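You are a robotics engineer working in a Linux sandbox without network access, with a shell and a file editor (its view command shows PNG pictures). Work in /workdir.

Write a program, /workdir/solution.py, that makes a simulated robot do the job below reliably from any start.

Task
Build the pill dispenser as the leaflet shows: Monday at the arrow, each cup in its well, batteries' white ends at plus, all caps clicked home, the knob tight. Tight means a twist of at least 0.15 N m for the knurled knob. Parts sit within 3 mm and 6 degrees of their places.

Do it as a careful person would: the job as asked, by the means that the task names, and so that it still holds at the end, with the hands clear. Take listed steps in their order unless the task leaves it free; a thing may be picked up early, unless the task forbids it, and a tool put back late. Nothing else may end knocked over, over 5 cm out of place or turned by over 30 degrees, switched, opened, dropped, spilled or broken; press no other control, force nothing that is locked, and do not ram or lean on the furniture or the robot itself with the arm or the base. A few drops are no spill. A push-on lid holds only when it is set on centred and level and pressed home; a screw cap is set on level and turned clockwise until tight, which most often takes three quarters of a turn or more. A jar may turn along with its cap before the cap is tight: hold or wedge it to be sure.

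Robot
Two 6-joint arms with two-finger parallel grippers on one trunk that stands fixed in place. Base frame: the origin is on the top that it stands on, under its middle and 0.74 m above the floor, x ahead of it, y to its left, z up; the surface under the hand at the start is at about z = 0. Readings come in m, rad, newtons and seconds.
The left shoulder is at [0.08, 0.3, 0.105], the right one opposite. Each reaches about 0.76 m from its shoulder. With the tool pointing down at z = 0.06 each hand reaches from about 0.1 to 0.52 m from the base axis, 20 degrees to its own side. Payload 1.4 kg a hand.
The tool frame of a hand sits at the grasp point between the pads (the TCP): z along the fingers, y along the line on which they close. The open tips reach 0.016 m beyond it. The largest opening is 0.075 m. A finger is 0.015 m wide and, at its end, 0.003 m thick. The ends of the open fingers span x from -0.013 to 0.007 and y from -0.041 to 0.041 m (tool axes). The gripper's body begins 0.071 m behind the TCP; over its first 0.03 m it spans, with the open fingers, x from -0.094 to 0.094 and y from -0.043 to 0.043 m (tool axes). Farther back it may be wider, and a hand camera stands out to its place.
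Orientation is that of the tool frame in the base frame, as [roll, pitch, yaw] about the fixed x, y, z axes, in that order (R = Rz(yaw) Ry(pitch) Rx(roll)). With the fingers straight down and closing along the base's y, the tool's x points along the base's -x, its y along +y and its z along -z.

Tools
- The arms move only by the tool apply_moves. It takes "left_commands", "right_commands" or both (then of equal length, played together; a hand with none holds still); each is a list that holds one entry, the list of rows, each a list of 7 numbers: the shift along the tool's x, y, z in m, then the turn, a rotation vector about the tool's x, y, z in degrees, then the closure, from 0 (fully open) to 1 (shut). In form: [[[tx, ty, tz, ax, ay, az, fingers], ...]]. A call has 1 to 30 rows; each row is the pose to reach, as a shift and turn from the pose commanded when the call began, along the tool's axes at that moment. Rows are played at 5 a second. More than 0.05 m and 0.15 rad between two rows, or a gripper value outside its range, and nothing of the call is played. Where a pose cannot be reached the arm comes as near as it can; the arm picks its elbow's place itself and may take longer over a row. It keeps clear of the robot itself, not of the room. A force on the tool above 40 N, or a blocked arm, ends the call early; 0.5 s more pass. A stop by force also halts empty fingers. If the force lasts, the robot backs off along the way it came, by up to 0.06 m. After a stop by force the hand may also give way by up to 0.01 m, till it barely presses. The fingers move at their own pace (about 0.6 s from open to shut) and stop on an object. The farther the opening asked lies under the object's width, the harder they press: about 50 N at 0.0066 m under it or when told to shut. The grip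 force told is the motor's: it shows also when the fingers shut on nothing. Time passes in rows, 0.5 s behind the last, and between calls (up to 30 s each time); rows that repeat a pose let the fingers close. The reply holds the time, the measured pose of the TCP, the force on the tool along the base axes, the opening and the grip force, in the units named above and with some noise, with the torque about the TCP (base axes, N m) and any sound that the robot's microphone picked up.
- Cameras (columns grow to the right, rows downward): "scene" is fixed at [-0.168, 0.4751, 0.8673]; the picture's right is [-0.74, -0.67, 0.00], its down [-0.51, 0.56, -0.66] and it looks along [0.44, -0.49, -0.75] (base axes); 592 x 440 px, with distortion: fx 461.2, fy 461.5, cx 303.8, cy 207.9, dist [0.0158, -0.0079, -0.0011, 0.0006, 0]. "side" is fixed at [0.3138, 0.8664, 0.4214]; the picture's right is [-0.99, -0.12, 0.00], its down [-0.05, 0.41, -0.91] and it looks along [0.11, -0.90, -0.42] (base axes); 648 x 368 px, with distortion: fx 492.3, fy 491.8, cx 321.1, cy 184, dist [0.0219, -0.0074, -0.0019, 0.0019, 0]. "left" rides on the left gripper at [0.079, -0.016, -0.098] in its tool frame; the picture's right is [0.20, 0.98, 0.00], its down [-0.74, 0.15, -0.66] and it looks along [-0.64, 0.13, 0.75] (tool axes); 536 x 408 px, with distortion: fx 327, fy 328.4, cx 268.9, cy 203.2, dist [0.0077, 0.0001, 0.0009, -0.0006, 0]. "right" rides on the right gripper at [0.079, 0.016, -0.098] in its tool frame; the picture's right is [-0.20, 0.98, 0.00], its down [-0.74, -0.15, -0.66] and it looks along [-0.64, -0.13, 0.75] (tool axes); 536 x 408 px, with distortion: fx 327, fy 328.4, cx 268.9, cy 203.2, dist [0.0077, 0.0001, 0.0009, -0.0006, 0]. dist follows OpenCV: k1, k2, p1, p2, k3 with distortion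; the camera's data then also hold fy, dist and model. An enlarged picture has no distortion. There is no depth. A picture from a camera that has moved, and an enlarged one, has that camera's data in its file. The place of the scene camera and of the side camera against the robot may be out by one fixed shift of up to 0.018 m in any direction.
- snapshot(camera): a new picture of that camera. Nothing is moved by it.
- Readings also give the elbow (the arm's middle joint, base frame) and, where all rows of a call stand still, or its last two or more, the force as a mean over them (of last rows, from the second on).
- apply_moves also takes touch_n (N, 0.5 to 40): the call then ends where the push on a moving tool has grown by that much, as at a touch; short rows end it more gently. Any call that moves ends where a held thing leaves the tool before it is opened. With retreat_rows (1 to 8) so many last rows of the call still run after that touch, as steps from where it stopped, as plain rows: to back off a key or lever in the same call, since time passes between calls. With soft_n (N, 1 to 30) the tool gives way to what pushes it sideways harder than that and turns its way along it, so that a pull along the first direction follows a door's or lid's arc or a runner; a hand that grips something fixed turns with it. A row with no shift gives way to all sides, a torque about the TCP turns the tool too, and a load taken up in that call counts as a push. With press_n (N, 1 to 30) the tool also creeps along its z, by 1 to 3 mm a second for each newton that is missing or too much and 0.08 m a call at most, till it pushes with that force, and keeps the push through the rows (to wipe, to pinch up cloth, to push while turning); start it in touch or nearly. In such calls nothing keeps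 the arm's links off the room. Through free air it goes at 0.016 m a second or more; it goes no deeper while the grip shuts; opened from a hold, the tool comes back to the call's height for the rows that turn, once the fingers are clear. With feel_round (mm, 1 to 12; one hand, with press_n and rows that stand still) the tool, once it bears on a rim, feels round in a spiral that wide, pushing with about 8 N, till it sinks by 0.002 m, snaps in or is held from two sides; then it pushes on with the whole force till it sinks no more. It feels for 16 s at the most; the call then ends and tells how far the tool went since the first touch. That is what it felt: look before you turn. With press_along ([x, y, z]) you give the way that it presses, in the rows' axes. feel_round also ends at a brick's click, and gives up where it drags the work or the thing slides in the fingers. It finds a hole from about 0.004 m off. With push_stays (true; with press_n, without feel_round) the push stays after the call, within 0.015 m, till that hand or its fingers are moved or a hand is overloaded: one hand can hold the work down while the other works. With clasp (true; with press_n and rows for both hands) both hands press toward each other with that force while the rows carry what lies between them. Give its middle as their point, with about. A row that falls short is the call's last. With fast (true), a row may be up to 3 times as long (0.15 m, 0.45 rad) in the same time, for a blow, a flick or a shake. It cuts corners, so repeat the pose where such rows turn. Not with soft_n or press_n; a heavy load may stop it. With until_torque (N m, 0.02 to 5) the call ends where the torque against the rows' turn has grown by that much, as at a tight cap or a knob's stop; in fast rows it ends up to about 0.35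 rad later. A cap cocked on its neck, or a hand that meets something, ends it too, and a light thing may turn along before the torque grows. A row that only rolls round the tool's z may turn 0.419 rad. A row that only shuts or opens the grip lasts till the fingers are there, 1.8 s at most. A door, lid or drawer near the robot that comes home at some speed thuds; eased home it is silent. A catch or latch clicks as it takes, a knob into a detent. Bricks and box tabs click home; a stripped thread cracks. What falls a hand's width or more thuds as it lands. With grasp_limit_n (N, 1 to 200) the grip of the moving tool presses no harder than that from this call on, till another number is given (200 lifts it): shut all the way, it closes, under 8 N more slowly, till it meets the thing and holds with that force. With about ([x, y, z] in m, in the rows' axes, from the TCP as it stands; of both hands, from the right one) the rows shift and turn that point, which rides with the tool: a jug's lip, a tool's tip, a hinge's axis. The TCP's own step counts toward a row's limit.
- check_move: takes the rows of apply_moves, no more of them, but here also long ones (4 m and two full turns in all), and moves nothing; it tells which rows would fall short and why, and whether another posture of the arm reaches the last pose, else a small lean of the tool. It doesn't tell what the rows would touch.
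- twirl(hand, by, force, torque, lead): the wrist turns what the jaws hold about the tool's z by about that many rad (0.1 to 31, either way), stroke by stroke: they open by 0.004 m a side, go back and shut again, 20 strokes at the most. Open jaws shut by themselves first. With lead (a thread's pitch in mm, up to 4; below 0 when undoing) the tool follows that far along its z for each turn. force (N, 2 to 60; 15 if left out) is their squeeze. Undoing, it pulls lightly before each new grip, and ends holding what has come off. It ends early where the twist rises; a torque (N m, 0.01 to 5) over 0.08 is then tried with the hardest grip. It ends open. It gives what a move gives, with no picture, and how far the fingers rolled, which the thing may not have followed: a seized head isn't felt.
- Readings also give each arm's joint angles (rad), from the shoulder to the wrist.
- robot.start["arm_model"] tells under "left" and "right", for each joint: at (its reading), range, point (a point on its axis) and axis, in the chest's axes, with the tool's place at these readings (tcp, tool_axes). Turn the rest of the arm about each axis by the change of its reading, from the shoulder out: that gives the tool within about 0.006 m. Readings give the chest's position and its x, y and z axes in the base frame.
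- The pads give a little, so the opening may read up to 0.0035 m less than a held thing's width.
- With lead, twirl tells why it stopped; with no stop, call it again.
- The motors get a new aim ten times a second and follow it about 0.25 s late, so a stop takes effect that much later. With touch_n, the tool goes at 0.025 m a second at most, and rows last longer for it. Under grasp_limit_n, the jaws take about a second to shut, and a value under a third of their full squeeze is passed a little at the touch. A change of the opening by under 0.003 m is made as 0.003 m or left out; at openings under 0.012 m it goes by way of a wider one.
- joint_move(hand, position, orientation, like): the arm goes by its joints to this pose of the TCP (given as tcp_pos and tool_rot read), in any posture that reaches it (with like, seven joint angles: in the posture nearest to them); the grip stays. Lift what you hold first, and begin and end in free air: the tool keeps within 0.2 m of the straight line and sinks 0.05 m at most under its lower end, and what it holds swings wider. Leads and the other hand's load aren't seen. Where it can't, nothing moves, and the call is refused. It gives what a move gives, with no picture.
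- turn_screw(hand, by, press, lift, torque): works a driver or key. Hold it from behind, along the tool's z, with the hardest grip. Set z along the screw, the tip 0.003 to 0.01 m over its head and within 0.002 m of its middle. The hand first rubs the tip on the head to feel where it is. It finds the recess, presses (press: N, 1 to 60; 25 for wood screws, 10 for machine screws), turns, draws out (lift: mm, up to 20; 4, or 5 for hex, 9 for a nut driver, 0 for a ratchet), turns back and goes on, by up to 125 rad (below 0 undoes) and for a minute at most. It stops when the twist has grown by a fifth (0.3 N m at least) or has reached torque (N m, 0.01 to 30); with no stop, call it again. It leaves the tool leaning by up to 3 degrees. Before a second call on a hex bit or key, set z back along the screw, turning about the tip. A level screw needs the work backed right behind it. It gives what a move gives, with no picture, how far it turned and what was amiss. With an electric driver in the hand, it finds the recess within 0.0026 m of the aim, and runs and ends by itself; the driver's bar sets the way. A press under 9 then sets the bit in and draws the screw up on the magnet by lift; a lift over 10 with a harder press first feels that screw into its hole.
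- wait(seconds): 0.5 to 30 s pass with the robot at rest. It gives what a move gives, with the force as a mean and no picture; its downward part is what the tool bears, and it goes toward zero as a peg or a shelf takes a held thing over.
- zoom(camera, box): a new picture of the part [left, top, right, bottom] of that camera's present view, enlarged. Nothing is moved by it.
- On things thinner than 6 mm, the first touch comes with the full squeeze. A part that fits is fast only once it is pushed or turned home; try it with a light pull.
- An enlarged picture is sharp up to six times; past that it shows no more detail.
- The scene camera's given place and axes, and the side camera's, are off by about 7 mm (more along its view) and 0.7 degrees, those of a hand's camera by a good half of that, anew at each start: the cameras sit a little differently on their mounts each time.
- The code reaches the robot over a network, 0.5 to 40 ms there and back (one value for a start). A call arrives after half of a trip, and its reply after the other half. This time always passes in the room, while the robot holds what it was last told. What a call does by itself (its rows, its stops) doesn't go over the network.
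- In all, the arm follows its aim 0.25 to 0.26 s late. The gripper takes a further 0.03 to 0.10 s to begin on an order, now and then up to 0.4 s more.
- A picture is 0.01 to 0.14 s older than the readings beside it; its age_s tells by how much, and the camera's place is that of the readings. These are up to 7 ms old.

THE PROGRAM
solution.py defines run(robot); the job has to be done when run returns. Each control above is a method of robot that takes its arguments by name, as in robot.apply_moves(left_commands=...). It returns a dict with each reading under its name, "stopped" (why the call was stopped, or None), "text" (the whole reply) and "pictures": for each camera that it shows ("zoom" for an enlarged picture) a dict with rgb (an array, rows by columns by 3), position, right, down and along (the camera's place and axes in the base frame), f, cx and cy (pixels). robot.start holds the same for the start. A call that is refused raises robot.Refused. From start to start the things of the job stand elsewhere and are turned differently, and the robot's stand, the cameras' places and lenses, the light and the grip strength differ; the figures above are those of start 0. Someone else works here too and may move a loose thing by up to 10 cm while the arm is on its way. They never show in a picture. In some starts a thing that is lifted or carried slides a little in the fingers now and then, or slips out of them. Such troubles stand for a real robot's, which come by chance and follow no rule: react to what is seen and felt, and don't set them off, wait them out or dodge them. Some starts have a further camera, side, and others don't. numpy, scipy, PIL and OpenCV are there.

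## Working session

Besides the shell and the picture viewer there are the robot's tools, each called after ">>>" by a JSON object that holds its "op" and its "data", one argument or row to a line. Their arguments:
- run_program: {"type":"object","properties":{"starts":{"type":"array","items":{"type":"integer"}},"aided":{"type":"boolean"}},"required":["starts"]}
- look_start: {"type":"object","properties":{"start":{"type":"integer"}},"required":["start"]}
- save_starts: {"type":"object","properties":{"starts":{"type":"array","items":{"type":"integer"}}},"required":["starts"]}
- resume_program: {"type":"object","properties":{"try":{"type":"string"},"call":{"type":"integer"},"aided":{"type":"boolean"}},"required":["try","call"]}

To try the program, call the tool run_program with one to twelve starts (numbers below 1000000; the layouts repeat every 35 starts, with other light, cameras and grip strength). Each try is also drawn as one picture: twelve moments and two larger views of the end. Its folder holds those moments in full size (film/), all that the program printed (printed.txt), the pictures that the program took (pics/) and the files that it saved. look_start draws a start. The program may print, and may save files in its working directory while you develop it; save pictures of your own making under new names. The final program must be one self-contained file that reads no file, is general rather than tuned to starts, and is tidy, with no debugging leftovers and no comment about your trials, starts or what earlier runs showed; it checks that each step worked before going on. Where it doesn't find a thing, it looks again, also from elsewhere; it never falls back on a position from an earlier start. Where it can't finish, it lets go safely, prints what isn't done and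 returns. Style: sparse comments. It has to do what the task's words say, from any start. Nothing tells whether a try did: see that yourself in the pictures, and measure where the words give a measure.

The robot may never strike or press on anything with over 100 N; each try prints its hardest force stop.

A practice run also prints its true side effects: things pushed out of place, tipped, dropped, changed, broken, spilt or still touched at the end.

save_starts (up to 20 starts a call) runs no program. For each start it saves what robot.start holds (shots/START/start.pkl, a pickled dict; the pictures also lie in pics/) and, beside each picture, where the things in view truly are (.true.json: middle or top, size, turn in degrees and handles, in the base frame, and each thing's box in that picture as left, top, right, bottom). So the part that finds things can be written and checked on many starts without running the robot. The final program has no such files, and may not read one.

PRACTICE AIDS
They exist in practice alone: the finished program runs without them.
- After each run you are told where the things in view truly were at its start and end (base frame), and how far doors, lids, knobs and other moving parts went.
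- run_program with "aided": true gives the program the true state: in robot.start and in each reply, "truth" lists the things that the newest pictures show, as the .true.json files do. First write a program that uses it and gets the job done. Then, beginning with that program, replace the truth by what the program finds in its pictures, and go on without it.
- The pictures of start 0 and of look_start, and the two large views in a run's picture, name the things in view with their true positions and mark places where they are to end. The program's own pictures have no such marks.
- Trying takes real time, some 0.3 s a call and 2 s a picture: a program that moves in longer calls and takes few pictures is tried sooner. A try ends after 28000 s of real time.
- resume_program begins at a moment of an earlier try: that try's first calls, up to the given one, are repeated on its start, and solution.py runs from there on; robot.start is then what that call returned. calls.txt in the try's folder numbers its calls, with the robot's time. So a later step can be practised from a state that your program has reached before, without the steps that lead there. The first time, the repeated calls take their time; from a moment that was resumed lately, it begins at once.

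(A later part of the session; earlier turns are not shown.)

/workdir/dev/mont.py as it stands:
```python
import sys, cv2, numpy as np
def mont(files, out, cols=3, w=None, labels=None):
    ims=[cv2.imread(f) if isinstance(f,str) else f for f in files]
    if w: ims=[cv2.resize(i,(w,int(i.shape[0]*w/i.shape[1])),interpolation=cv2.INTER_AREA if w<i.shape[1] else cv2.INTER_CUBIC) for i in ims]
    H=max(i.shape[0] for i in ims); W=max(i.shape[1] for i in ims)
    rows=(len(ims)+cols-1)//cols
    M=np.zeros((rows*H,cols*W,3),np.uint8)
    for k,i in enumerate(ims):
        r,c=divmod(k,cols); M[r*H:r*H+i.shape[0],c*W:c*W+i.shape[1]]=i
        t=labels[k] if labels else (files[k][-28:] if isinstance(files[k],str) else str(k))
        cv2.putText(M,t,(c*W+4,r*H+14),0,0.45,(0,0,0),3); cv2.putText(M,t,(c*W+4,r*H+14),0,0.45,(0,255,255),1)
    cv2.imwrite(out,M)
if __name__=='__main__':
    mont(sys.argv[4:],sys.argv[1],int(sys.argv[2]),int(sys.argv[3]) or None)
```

View /workdir/v/m1.png

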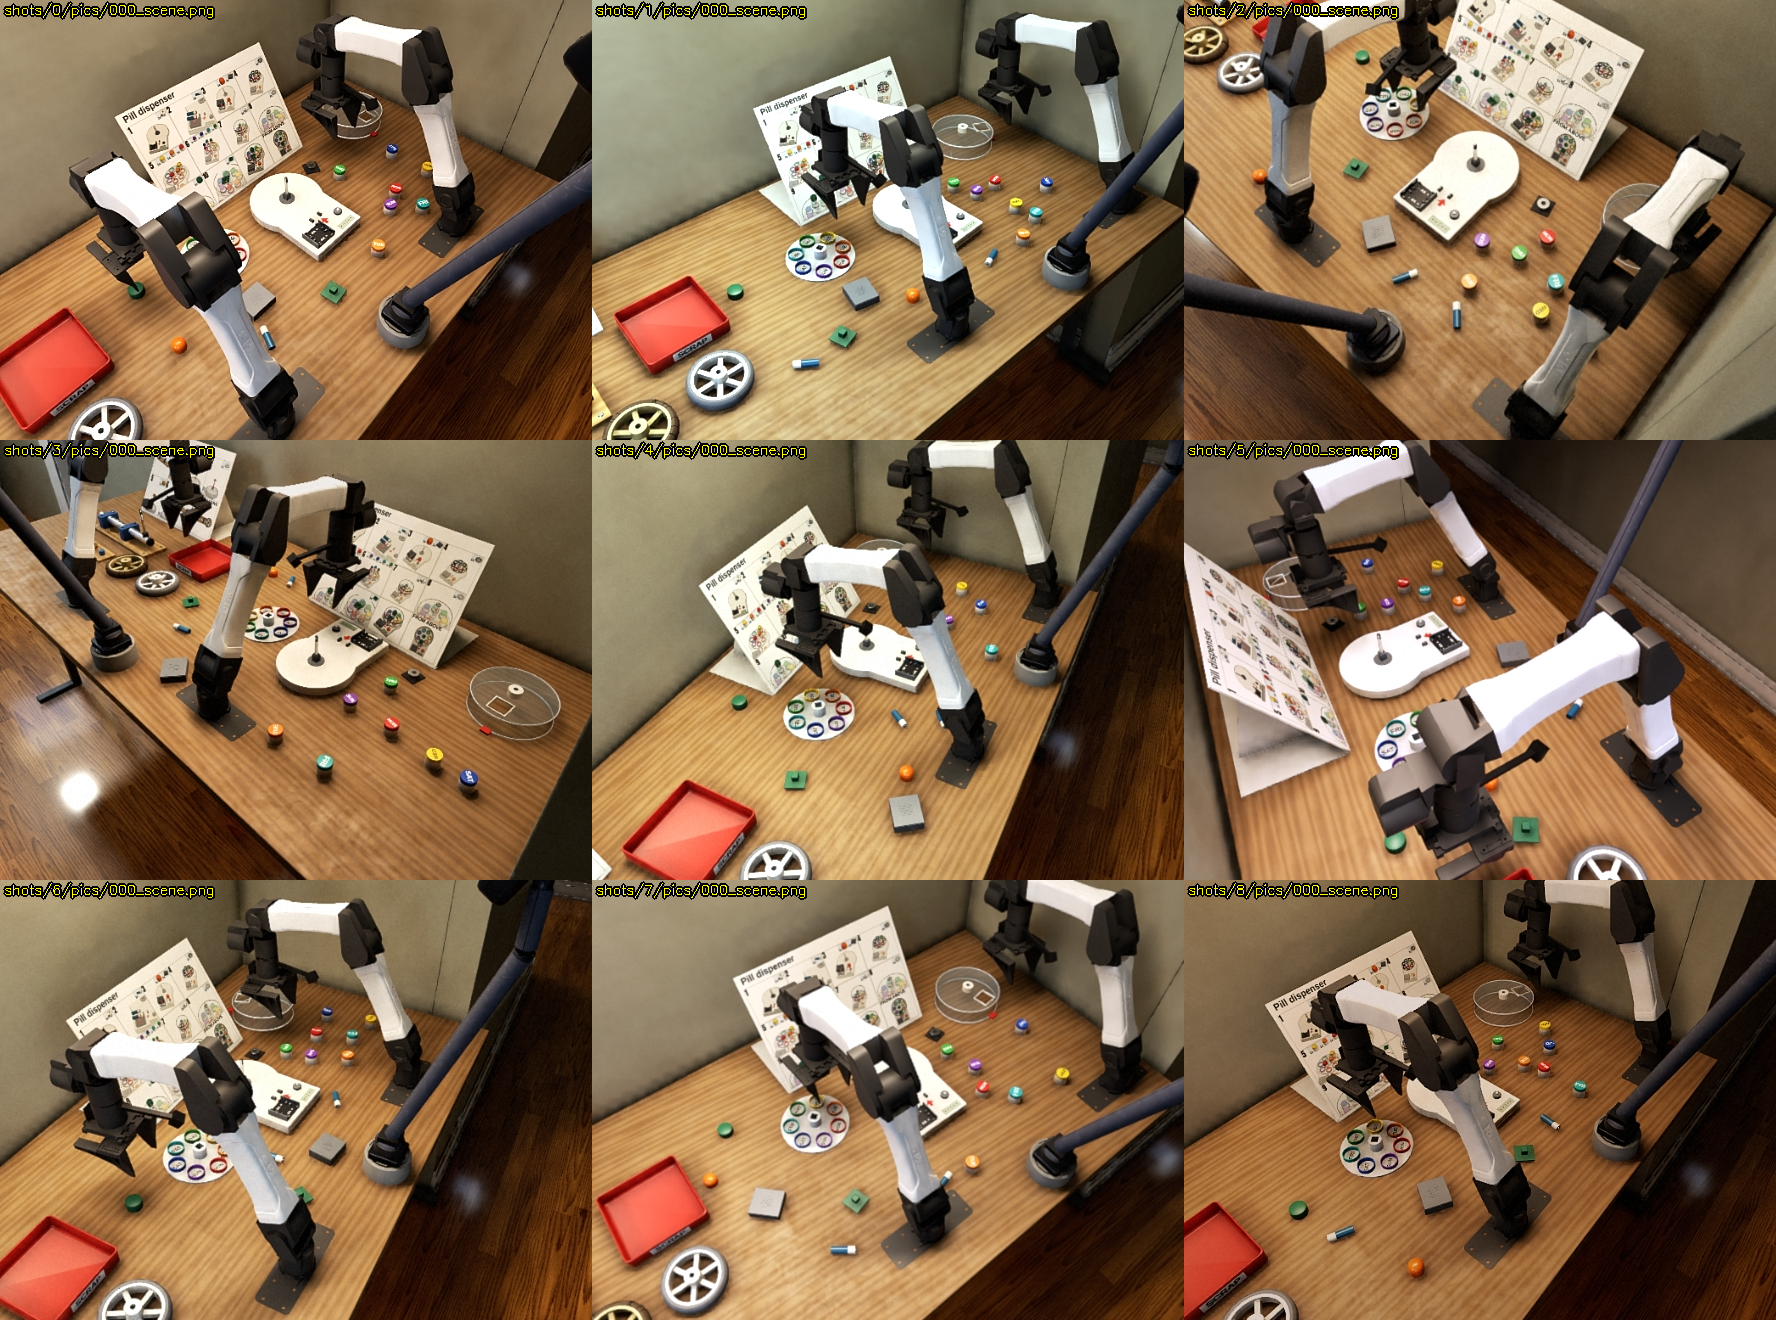

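```bash
cd /workdir; cat > dev/lay.py <<'E'
import json,glob,pickle,numpy as np
for s in range(35):
    T={}
    for f in sorted(glob.glob(f'shots/{s}/pics/*.true.json')):
        for t in json.load(open(f))['things']:
            T[(t['name'],tuple(t['centre']))]=t
    d=pickle.load(open(f'shots/{s}/start.pkl','rb'))
    print(s,'cams',list(d['pictures']),'scene',d['pictures']['scene']['position'], 'L',d['left_tcp_pos'],'R',d['right_tcp_pos'])
    print('   ',' '.join(f"{k[0].replace('dispenser ','').replace(' dose cup','')[:7]}({t['centre'][0]*1000:.0f},{t['centre'][1]*1000:.0f},{t['yaw']:.0f})" for k,t in T.items()))
E
python3 dev/lay.py; grep -l knob -r shots/*/pics/*.true.json | wc -l
```

```text
0 cams ['scene', 'right', 'left', 'side'] scene [-0.168   0.4751  0.8673] L [0.396, 0.296, 0.1185] R [0.3979, -0.2961, 0.1207]
    base(360,-80,-90) monday(221,-290,18) tuesday(146,-115,-148) wednesd(205,-412,9) thursda(369,-247,-166) friday(142,-291,-119) saturda(316,-409,-12) sunday(199,-237,-107) cup whe(415,145,-50) cover(493,-460,-97) cover w(447,-222,-119) battery(179,205,-22) battery(573,308,-62) battery(255,165,-90) alarm l(295,334,-140) window (149,37,-173)
1 cams ['scene', 'right', 'left', 'side'] scene [-0.47    0.9584  0.9959] L [0.396, 0.2966, 0.1154] R [0.3974, -0.2959, 0.1206]
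    base(349,111,-86) monday(316,-125,-79) tuesday(130,-12,58) wednesd(217,-91,-120) thursda(381,-35,-106) friday(162,-98,-84) saturda(221,-219,143) sunday(320,-57,101) cup whe(407,377,-67) cover(521,-225,-28) cover w(458,-27,-95) battery(140,88,110) battery(181,579,55) battery(250,386,-12) alarm l(172,306,-86) window (186,485,-72)
2 cams ['scene', 'right', 'left', 'side'] scene [-0.1196 -0.3614  1.0285] L [0.3949, 0.296, 0.1167] R [0.3978, -0.2962, 0.1207]
    base(362,113,-90) monday(362,-109,-101) tuesday(191,-54,-100) wednesd(232,-192,167) thursda(298,-89,-97) friday(296,-179,-127) saturda(240,-292,-161) sunday(273,-15,24) cup whe(405,365,-43) cover(512,-248,15) cover w(426,-51,-79) battery(125,53,-27) battery(132,-75,43) battery(157,159,-123) alarm l(90,452,-77) window (238,314,14)
3 cams ['scene', 'right', 'left', 'side'] scene [-0.3572 -0.978   0.753 ] L [0.3957, 0.2959, 0.1145] R [0.3983, -0.296, 0.1268]
    base(342,-369,89) monday(263,-610,76) tuesday(91,-458,46) wednesd(254,-714,46) thursda(362,-535,-65) friday(100,-580,-163) saturda(252,-785,-138) sunday(260,-507,-108) cup whe(351,-154,93) cover(487,-748,-93) cover w(440,-544,-103) battery(536,-47,-150) battery(176,-13,104) battery(67,-144,-130) alarm l(534,27,-67) window (267,74,154)
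4 cams ['scene', 'right', 'left', 'side'] scene [-0.1815  1.1012  0.9679] L [0.3963, 0.2961, 0.1155] R [0.3971, -0.296, 0.1209]
    base(360,120,-90) monday(399,-151,115) tuesday(134,169,152) wednesd(284,-236,-31) thursda(255,-17,-100) friday(115,-5,-83) saturda(204,-176,-106) sunday(260,-71,-124) cup whe(398,351,-53) cover(560,-262,151) cover w(481,-56,-84) battery(140,249,131) battery(225,290,146) battery(106,507,126) alarm l(146,421,109) window (340,532,116)
5 cams ['scene', 'right', 'left', 'side'] scene [0.5767 0.5872 0.7891] L [0.3954, 0.2962, 0.1151] R [0.3976, -0.2964, 0.1207]
    base(339,-184,-84) monday(236,-411,-46) tuesday(146,-277,-104) wednesd(128,-441,-58) thursda(367,-369,-87) friday(202,-355,-11) saturda(287,-538,-129) sunday(302,-353,-91) cup whe(398,43,179) cover(466,-544,90) cover w(434,-372,-70) battery(255,34,179) battery(89,118,-154) battery(118,-71,162) alarm l(321,179,-36) window (312,283,-122)
6 cams ['scene', 'right', 'left', 'side'] scene [-0.2374  0.8722  0.9805] L [0.3968, 0.296, 0.1153] R [0.399, -0.2965, 0.1203]
    base(360,-72,-92) monday(338,-351,-166) tuesday(221,-295,70) wednesd(231,-476,87) thursda(374,-247,-80) friday(247,-385,27) saturda(354,-453,174) sunday(306,-255,98) cup whe(372,155,-103) cover(536,-395,109) cover w(451,-216,-92) battery(228,89,-178) battery(183,-145,123) battery(131,16,-97) alarm l(143,256,-46) window (125,163,-27)
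7 cams ['scene', 'right', 'left', 'side'] scene [-0.2076  0.5788  1.0171] L [0.3967, 0.296, 0.1154] R [0.3971, -0.2962, 0.1206]
    base(357,119,-89) monday(238,-22,-75) tuesday(106,137,148) wednesd(147,-203,-72) thursda(379,-32,-97) friday(177,-72,-55) saturda(322,-244,93) sunday(299,-54,74) cup whe(415,345,-50) cover(491,-209,-80) cover w(453,-56,-73) battery(127,464,-128) battery(115,208,-74) battery(304,535,45) alarm l(426,605,-171) window (197,384,15)
8 cams ['scene', 'right', 'left', 'side'] scene [-0.2381  0.7099  0.858 ] L [0.3969, 0.2957, 0.116] R [0.3967, -0.2957, 0.1215]
    base(360,120,-90) monday(251,-86,-9) tuesday(303,-72,85) wednesd(347,-226,-122) thursda(408,-96,44) friday(144,-82,-164) saturda(290,-166,48) sunday(364,-5,-84) cup whe(399,342,-50) cover(506,-253,-23) cover w(474,-30,-85) battery(290,527,65) battery(142,42,173) battery(210,353,-30) alarm l(130,483,-79) window (136,152,43)
9 cams ['scene', 'right', 'left', 'side'] scene [-0.2883  0.7385  1.0679] L [0.3973, 0.2958, 0.109] R [0.3976, -0.296, 0.1204]
    base(360,-80,-90) monday(356,-300,87) tuesday(172,-216,26) wednesd(231,-332,-100) thursda(385,-236,-119) friday(178,-279,-142) saturda(201,-402,92) sunday(301,-261,-84) cup whe(415,145,-50) cover(494,-408,11) cover w(456,-222,-67) battery(127,-185,86) battery(265,209,87) battery(25,141,89) alarm l(355,353,-156) window (137,39,168)
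10 cams ['scene', 'right', 'left', 'side'] scene [-0.317   0.7904  1.1832] L [0.3964, 0.2956, 0.1208] R [0.3969, -0.296, 0.1265]
    base(361,7,-92) monday(327,-261,-86) tuesday(190,-75,-10) wednesd(257,-217,-22) thursda(327,-147,103) friday(243,-322,10) saturda(336,-334,170) sunday(225,-147,-177) cup whe(415,245,-50) cover(470,-323,175) cover w(446,-150,-78) battery(196,150,177) battery(139,33,83) battery(202,461,-38) alarm l(244,364,-136) window (97,177,116)
11 cams ['scene', 'right', 'left', 'side'] scene [-0.0615  0.3861  1.    ] L [0.3965, 0.2962, 0.1157] R [0.1888, -0.6285, 0.1189]
    base(360,-386,-90) monday(305,-627,-55) tuesday(129,-434,179) wednesd(260,-700,7) thursda(377,-539,-105) friday(89,-553,2) saturda(360,-708,177) sunday(361,-600,-74) cup whe(390,-145,-32) cover(516,-699,100) cover w(452,-526,-89) battery(147,-305,-45) battery(174,-418,-90) battery(69,-135,117) alarm l(517,42,155) window (271,85,-65)
12 cams ['scene', 'right', 'left', 'side'] scene [-0.2414 -0.3774  0.9789] L [0.3985, 0.2966, 0.1204] R [0.3968, -0.296, 0.1208]
    base(360,120,-90) monday(257,-160,179) tuesday(189,-35,132) wednesd(95,-56,127) thursda(356,-78,-105) friday(302,-100,-92) saturda(313,-162,-101) sunday(319,-11,-120) cup whe(393,354,-173) cover(467,-248,-21) cover w(444,-64,-88) battery(253,-40,56) battery(298,535,42) battery(125,503,22) alarm l(156,392,89) window (134,184,52)
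13 cams ['scene', 'right', 'left', 'side'] scene [-0.3077  0.4288  0.8922] L [0.3962, 0.2964, 0.1151] R [0.3976, -0.2961, 0.1212]
    base(360,-80,-90) monday(238,-347,-80) tuesday(163,-284,-6) wednesd(110,-439,-73) thursda(383,-227,161) friday(231,-233,-58) saturda(234,-401,-67) sunday(328,-236,-166) cup whe(374,161,-81) cover(498,-461,51) cover w(478,-239,-111) battery(115,66,-54) battery(147,-85,38) battery(171,192,-176) alarm l(338,345,177) window (140,-7,-43)
14 cams ['scene', 'right', 'left', 'side'] scene [-0.3586  0.7859  0.8956] L [0.3976, 0.2966, 0.1084] R [0.3986, -0.2965, 0.1204]
    base(360,-180,-90) monday(314,-460,-17) tuesday(245,-336,161) wednesd(222,-478,129) thursda(372,-340,-110) friday(164,-282,-28) saturda(287,-583,146) sunday(303,-324,39) cup whe(396,47,-63) cover(518,-551,-159) cover w(466,-362,-70) battery(137,-64,-31) battery(379,233,-106) battery(113,17,-91) alarm l(114,161,91) window (211,135,21)
15 cams ['scene', 'right', 'left', 'side'] scene [-0.1733  0.3525  0.9878] L [0.3948, 0.2958, 0.1138] R [0.0856, -0.643, 0.1185]
    base(322,-332,-92) monday(250,-630,125) tuesday(202,-517,114) wednesd(194,-728,85) thursda(333,-539,-131) friday(25,-467,-5) saturda(313,-747,78) sunday(282,-461,-7) cup whe(339,-95,177) cover(493,-709,4) cover w(424,-488,-92) battery(138,-411,26) battery(142,41,-124) battery(172,-55,170) alarm l(324,76,101) window (132,-137,-6)
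16 cams ['scene', 'right', 'left', 'side'] scene [-0.0201  0.5103  1.0139] L [0.3966, 0.2955, 0.1152] R [0.3974, -0.2962, 0.1209]
    base(367,35,-94) monday(309,-231,-89) tuesday(100,-85,-16) wednesd(217,-356,-95) thursda(397,-102,-124) friday(228,-217,164) saturda(209,-306,-73) sunday(182,8,-39) cup whe(365,259,-174) cover(519,-335,136) cover w(460,-107,-82) battery(122,54,-101) battery(452,472,10) battery(178,419,-102) alarm l(172,-52,-59) window (309,402,133)
17 cams ['scene', 'right', 'left', 'side'] scene [-0.1452 -0.8002  0.8813] L [0.3971, 0.2962, 0.1151] R [0.397, -0.2956, 0.1206]
    base(360,-180,-90) monday(259,-448,-91) tuesday(142,-257,107) wednesd(161,-460,157) thursda(395,-311,71) friday(132,-351,-136) saturda(308,-511,-139) sunday(288,-362,-83) cup whe(415,45,-50) cover(493,-541,-98) cover w(444,-383,-54) battery(178,-158,19) battery(279,15,-74) battery(162,166,98) alarm l(322,232,86) window (194,5,-49)
18 cams ['scene', 'right', 'left', 'side'] scene [-0.372   0.5631  0.7719] L [0.3975, 0.2957, 0.1198] R [0.3976, -0.296, 0.1231]
    base(310,-130,-90) monday(283,-368,-2) tuesday(133,-220,-55) wednesd(79,-538,-24) thursda(339,-285,-88) friday(301,-431,133) saturda(255,-488,152) sunday(160,-289,-85) cup whe(285,144,-47) cover(469,-511,153) cover w(412,-285,-63) battery(119,-25,148) battery(27,-70,-7) battery(76,-141,42) alarm l(112,140,4) window (302,316,-42)
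19 cams ['scene', 'right', 'left', 'side'] scene [-0.4663  1.1028  1.5574] L [0.3987, 0.296, 0.1198] R [0.3987, -0.2957, 0.1199]
    base(360,120,-90) monday(278,-134,-79) tuesday(67,70,-122) wednesd(96,-111,-102) thursda(380,-71,-130) friday(155,-113,38) saturda(181,-195,-146) sunday(307,-66,115) cup whe(395,371,-61) cover(551,-246,144) battery(240,-21,-124) battery(140,112,134) battery(184,475,-78) alarm l(248,302,108) window (328,594,32) knurled(398,556,15)
20 cams ['scene', 'right', 'left', 'side'] scene [-0.2142  0.5137  0.8855] L [0.3943, 0.2957, 0.1167] R [0.3978, -0.2962, 0.1205]
    base(371,-19,-92) monday(376,-247,-122) tuesday(191,-252,-81) wednesd(246,-462,-161) thursda(284,-181,-28) friday(101,-140,-156) saturda(295,-314,-47) sunday(179,-58,-84) cup whe(413,201,80) cover(561,-372,-36) cover w(487,-150,-89) battery(276,161,122) battery(180,-121,93) battery(284,378,55) alarm l(205,214,-26) window (448,353,16)
21 cams ['scene', 'right', 'left', 'side'] scene [-0.0931 -0.7057  1.0372] L [0.3969, 0.2959, 0.1259] R [0.3992, -0.296, 0.1276]
    base(337,-197,-92) monday(345,-449,-4) tuesday(128,-166,-144) wednesd(156,-483,147) thursda(349,-341,-78) friday(215,-352,-66) saturda(226,-478,146) sunday(158,-307,147) cup whe(412,40,-48) cover(533,-540,111) cover w(441,-384,-101) battery(177,181,-154) battery(103,59,49) battery(234,74,-70) alarm l(342,207,-139) window (186,-53,86)
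22 cams ['scene', 'right', 'left', 'side'] scene [-0.3442 -0.6475  0.6732] L [0.3973, 0.2953, 0.1151] R [0.3975, -0.2961, 0.1207]
    base(360,-80,-90) monday(245,-309,-40) tuesday(155,-197,4) wednesd(180,-456,-149) thursda(398,-277,-90) friday(153,-264,9) saturda(348,-354,-66) sunday(276,-251,-70) cup whe(388,159,-69) cover(479,-409,178) cover w(484,-230,-91) battery(221,288,-76) battery(200,49,-3) battery(116,97,-74) alarm l(198,381,-7) window (456,380,-35)
23 cams ['scene', 'right', 'left', 'side'] scene [-0.137   0.5825  0.8164] L [0.3934, 0.296, 0.1161] R [0.3976, -0.2962, 0.1209]
    base(368,-88,-88) monday(285,-361,-101) tuesday(185,-131,143) wednesd(219,-413,-157) thursda(432,-234,173) friday(154,-268,111) saturda(342,-458,32) sunday(277,-236,162) cup whe(400,146,-39) cover(511,-413,-92) cover w(351,-306,-114) battery(113,-59,-26) battery(178,-21,129) battery(231,108,110) alarm l(104,141,11) window (325,319,-50)
24 cams ['scene', 'right', 'left', 'side'] scene [-0.144   0.4525  0.9592] L [0.3948, 0.2962, 0.1178] R [0.1892, -0.6284, 0.1201]
    base(360,-180,-90) monday(278,-426,95) tuesday(143,-417,-151) wednesd(341,-437,107) thursda(334,-367,-72) friday(243,-370,-1) saturda(332,-525,-103) sunday(387,-314,7) cup whe(415,45,-50) cover(503,-544,-12) cover w(456,-347,-62) battery(236,90,-86) battery(87,54,-41) battery(88,-158,-19) alarm l(162,-9,93) window (273,289,116)
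25 cams ['scene', 'right', 'left', 'side'] scene [-0.3265  0.8942  1.1787] L [0.3983, 0.296, 0.1146] R [0.3976, -0.2958, 0.1205]
    base(360,120,-90) monday(320,-52,12) tuesday(279,-128,-127) wednesd(232,-204,94) thursda(404,-12,157) friday(117,-13,-99) saturda(355,-198,-59) sunday(347,-1,-6) cup whe(393,343,-52) cover(527,-224,22) battery(124,99,163) battery(136,150,166) battery(169,269,-67) alarm l(133,390,-127) window (441,562,-34) knurled(546,441,30)
26 cams ['scene', 'right', 'left', 'side'] scene [0.0478 0.5067 0.9496] L [0.397, 0.2954, 0.1161] R [0.3968, -0.2957, 0.1218]
    base(360,-180,-90) monday(339,-406,-113) tuesday(165,-392,-15) wednesd(207,-501,158) thursda(361,-326,-121) friday(264,-460,148) saturda(267,-562,161) sunday(249,-333,-96) cup whe(415,45,-50) cover(482,-542,167) cover w(430,-319,-76) battery(366,303,-5) battery(110,-11,-82) battery(86,130,159) alarm l(585,159,-49) window (162,190,180)
27 cams ['scene', 'right', 'left', 'side'] scene [-0.2402  0.6167  1.2851] L [0.3966, 0.2955, 0.1156] R [0.3976, -0.2961, 0.1203]
    base(342,21,-89) monday(302,-200,75) tuesday(143,-137,-142) wednesd(281,-274,-63) thursda(369,-116,55) friday(144,-228,72) saturda(224,-363,38) sunday(307,-122,-93) cup whe(412,261,-43) cover(543,-355,41) cover w(478,-147,-99) battery(128,44,-12) battery(322,454,-91) battery(236,270,-122) alarm l(277,501,136) window (179,377,151)
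28 cams ['scene', 'right', 'left', 'side'] scene [-0.5572 -0.6672  1.0118] L [0.3974, 0.2957, 0.1186] R [0.3965, -0.2963, 0.124]
    base(358,116,-91) monday(231,-115,14) tuesday(168,-3,-179) wednesd(62,-90,15) thursda(311,-61,-103) friday(127,-98,-162) saturda(117,-171,1) sunday(242,-33,-97) cup whe(415,345,-50) cover(388,-247,100) cover w(464,-57,-96) battery(283,536,121) battery(228,364,-89) battery(73,126,-61) alarm l(429,518,-120) window (512,546,-123)
29 cams ['scene', 'right', 'left', 'side'] scene [-0.0929  0.5583  0.8728] L [0.3969, 0.2959, 0.1152] R [0.3975, -0.2963, 0.121]
    base(374,-81,90) monday(320,-322,-94) tuesday(111,-124,146) wednesd(243,-389,-63) thursda(357,-218,-95) friday(132,-203,-80) saturda(358,-504,21) sunday(282,-216,-81) cup whe(415,145,-50) cover(518,-448,-111) cover w(451,-243,-71) battery(285,352,-152) battery(190,54,143) battery(136,151,-115) alarm l(234,144,6) window (448,311,89)
30 cams ['scene', 'right', 'left', 'side'] scene [-0.411  -0.85    0.6869] L [0.3966, 0.2957, 0.1152] R [0.3977, -0.2959, 0.1207]
    base(360,-180,-90) monday(330,-407,-68) tuesday(173,-224,78) wednesd(159,-485,158) thursda(359,-337,-82) friday(260,-402,1) saturda(353,-551,-9) sunday(222,-322,-80) cup whe(368,56,-46) cover(509,-553,-62) cover w(464,-318,-81) battery(100,-131,13) battery(108,-36,131) battery(522,246,63) alarm l(169,-53,106) window (240,241,169)
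31 cams ['scene', 'right', 'left', 'side'] scene [-0.2218  0.6471  1.2987] L [0.3958, 0.296, 0.1153] R [0.3977, -0.296, 0.121]
    base(360,18,-97) monday(234,-179,33) tuesday(291,-209,-84) wednesd(237,-382,35) thursda(399,-126,-74) friday(262,-312,-136) saturda(345,-380,101) sunday(294,-141,109) cup whe(328,259,92) cover(548,-299,-109) cover w(481,-129,-93) battery(338,464,54) battery(177,38,-55) battery(143,173,17) alarm l(154,256,-73) window (526,395,-150)
32 cams ['scene', 'right', 'left', 'side'] scene [-0.1315  0.5383  0.9965] L [0.3959, 0.2957, 0.1159] R [0.3953, -0.2956, 0.122]
    base(360,20,-90) monday(226,-182,-88) tuesday(306,-203,-55) wednesd(236,-300,137) thursda(382,-128,66) friday(186,-121,54) saturda(293,-257,78) sunday(195,-59,-100) cup whe(404,272,84) cover(527,-343,-11) cover w(451,-149,-112) battery(97,-19,73) battery(148,160,154) battery(399,431,163) alarm l(478,480,56) window (225,345,-31)
33 cams ['scene', 'right', 'left', 'side'] scene [-0.2184  0.899   1.0092] L [0.3977, 0.2957, 0.1149] R [0.3977, -0.2958, 0.1207]
    base(373,-272,-91) monday(214,-523,-80) tuesday(142,-336,167) wednesd(29,-463,33) thursda(281,-466,-65) friday(299,-545,177) saturda(189,-601,-52) sunday(324,-409,-20) cup whe(380,-64,-179) cover(488,-629,-46) cover w(453,-418,-121) battery(181,-260,78) battery(108,52,-116) battery(162,-113,-127) alarm l(179,152,-64) window (498,169,-100)
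34 cams ['scene', 'right', 'left', 'side'] scene [-0.301   0.7923  1.1871] L [0.3983, 0.2958, 0.1199] R [0.3971, -0.2961, 0.1205]
    base(366,95,-95) monday(300,-133,-26) tuesday(221,-205,110) wednesd(365,-271,161) thursda(381,-78,-105) friday(257,-42,99) saturda(285,-236,-87) sunday(319,-57,18) cup whe(364,312,-83) cover(531,-267,121) cover w(466,-59,-111) battery(219,451,-143) battery(236,545,137) battery(163,-25,64) alarm l(201,350,160) window (541,442,5)
8
```

```bash
cd /workdir; grep -h -o '{"name": "knurled[^}]*}' -r shots/*/pics/*.true.json; python3 dev/mont.py v/m1.png 3 0 shots/{9,10,11,12,13,14,15,16,17}/pics/000_scene.png;  python3 dev/mont.py v/m2.png 3 0 shots/{18,19,20,21,22,23,24,25,26}/pics/000_scene.png;  python3 dev/mont.py v/m3.png 3 0 shots/{27,28,29,30,31,32,33,34}/pics/000_scene.png
```

```text
{"name": "knurled knob", "centre": [0.398, 0.556, 0.01], "size": [0.034, 0.034, 0.02], "yaw": 15.0, "tilt": 0, "foot_top_z": [0.0, 0.02]}
{"name": "knurled knob", "centre": [0.398, 0.556, 0.01], "size": [0.034, 0.034, 0.02], "yaw": 15.0, "tilt": 0, "foot_top_z": [0.0, 0.02]}
{"name": "knurled knob", "centre": [0.398, 0.556, 0.01], "size": [0.034, 0.034, 0.02], "yaw": 15.0, "tilt": 0, "foot_top_z": [0.0, 0.02], "box": [154, 299, 167, 311]}
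{"name": "knurled knob", "centre": [0.398, 0.556, 0.01], "size": [0.034, 0.034, 0.02], "yaw": 15.0, "tilt": 0, "foot_top_z": [0.0, 0.02], "box": [158, 257, 173, 270]}
{"name": "knurled knob", "centre": [0.546, 0.441, 0.01], "size": [0.034, 0.034, 0.02], "yaw": 30.0, "tilt": 0, "foot_top_z": [0.0, 0.02]}
{"name": "knurled knob", "centre": [0.546, 0.441, 0.01], "size": [0.034, 0.034, 0.02], "yaw": 30.0, "tilt": 0, "foot_top_z": [0.0, 0.02]}
{"name": "knurled knob", "centre": [0.546, 0.441, 0.01], "size": [0.034, 0.034, 0.02], "yaw": 30.0, "tilt": 0, "foot_top_z": [0.0, 0.02], "box": [126, 288, 142, 304]}
{"name": "knurled knob", "centre": [0.546, 0.441, 0.01], "size": [0.034, 0.034, 0.02], "yaw": 30.0, "tilt": 0, "foot_top_z": [0.0, 0.02], "box": [208, 219, 218, 228]}
```

View /workdir/v/m1.png

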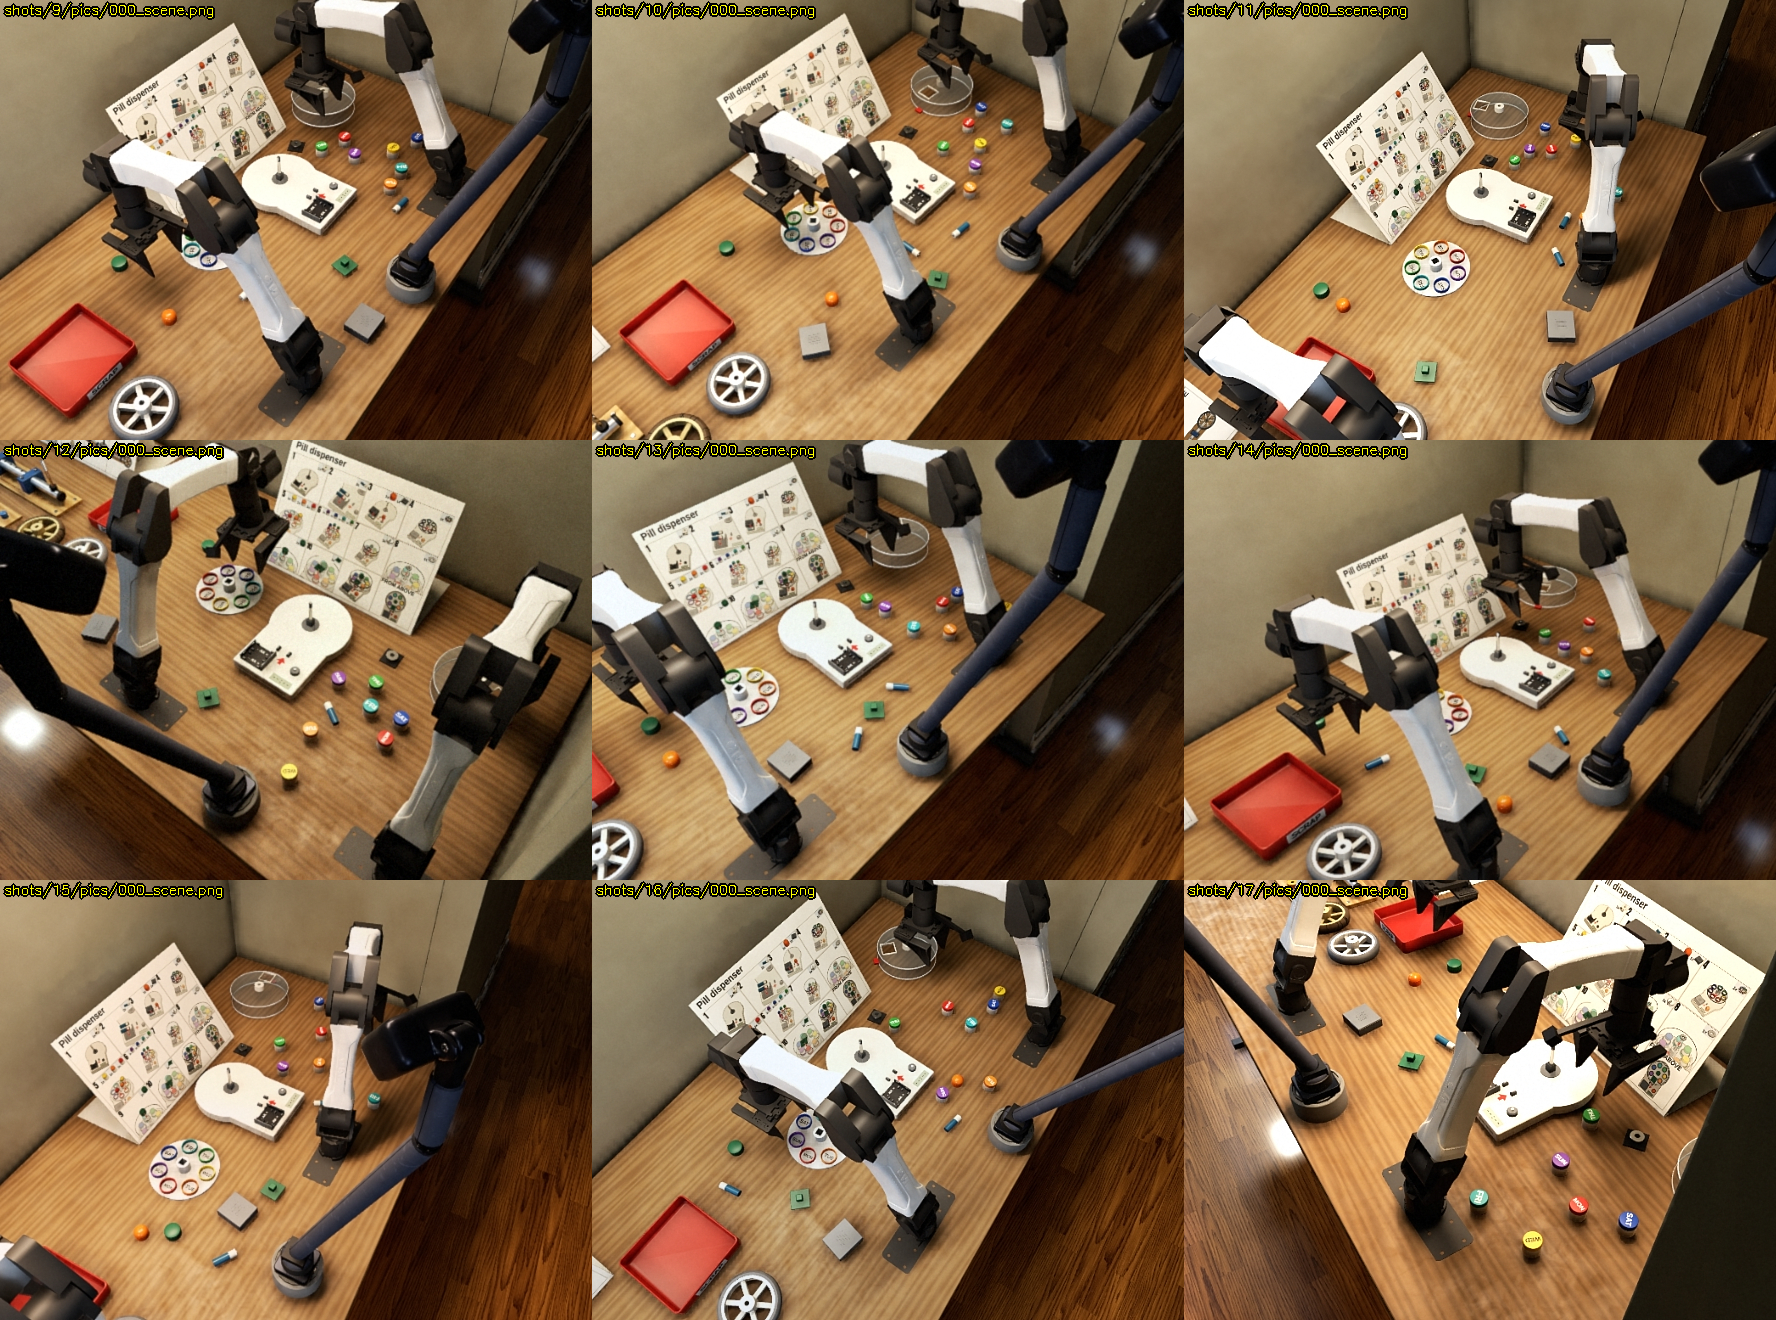

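View /workdir/v/m2.png

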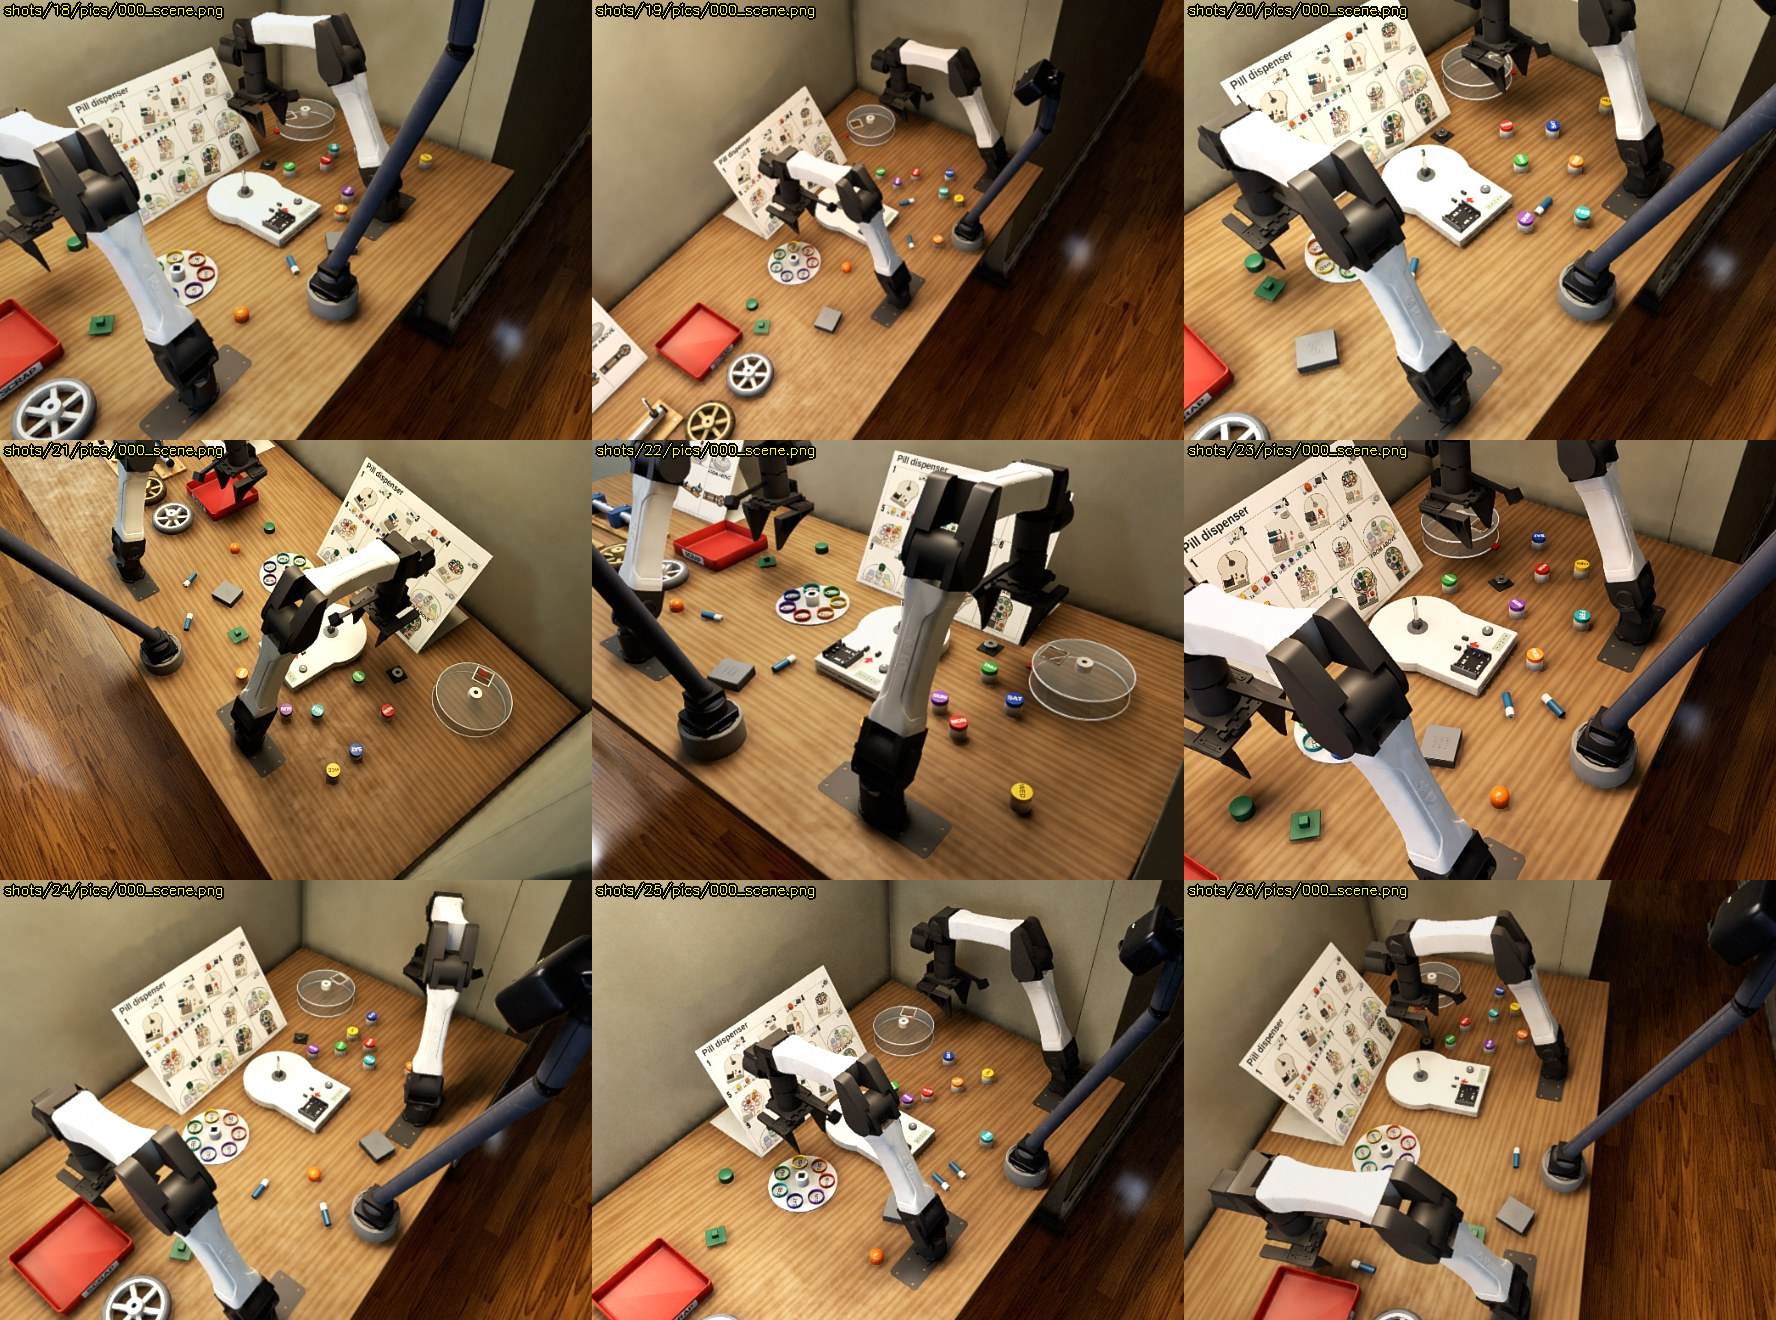

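View /workdir/v/m3.png

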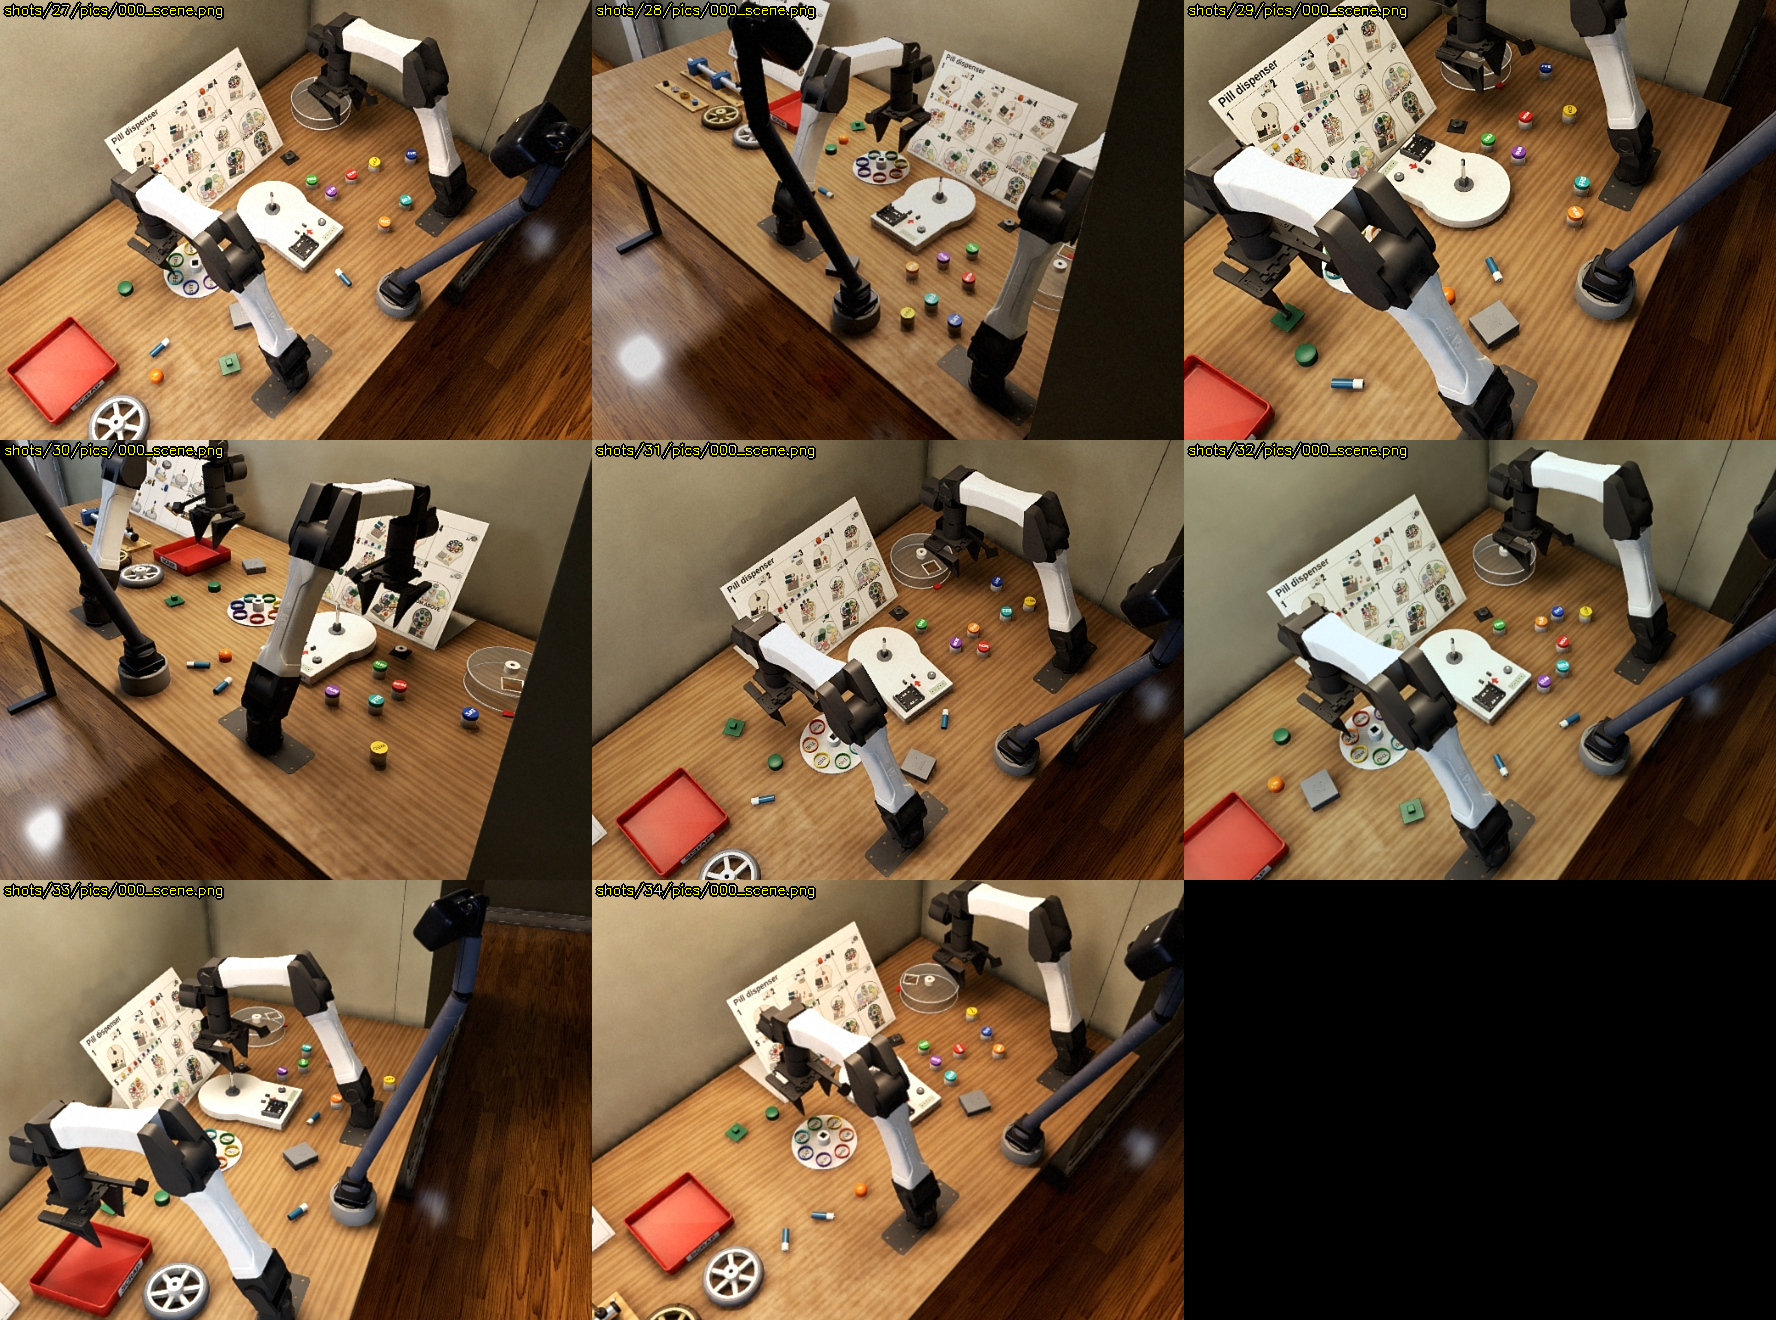

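```bash
cd /workdir; cat > solution.py <<'E'
import numpy as np, cv2
def run(robot):
    print(robot.start.keys())
    print(robot.start.get('truth'))
    for box in ([105,40,205,130],[170,40,290,130],[105,110,205,190],[170,100,290,190],[140,150,240,240],[105,40,290,240],[240,160,355,255]):
        r=robot.zoom(camera='scene',box=box)
        p=r['pictures']['zoom']
        print(r['text']); print({k:(v.shape if k=='rgb' else v) for k,v in p.items()}, r.keys())
E
```

```text
(no output)
```

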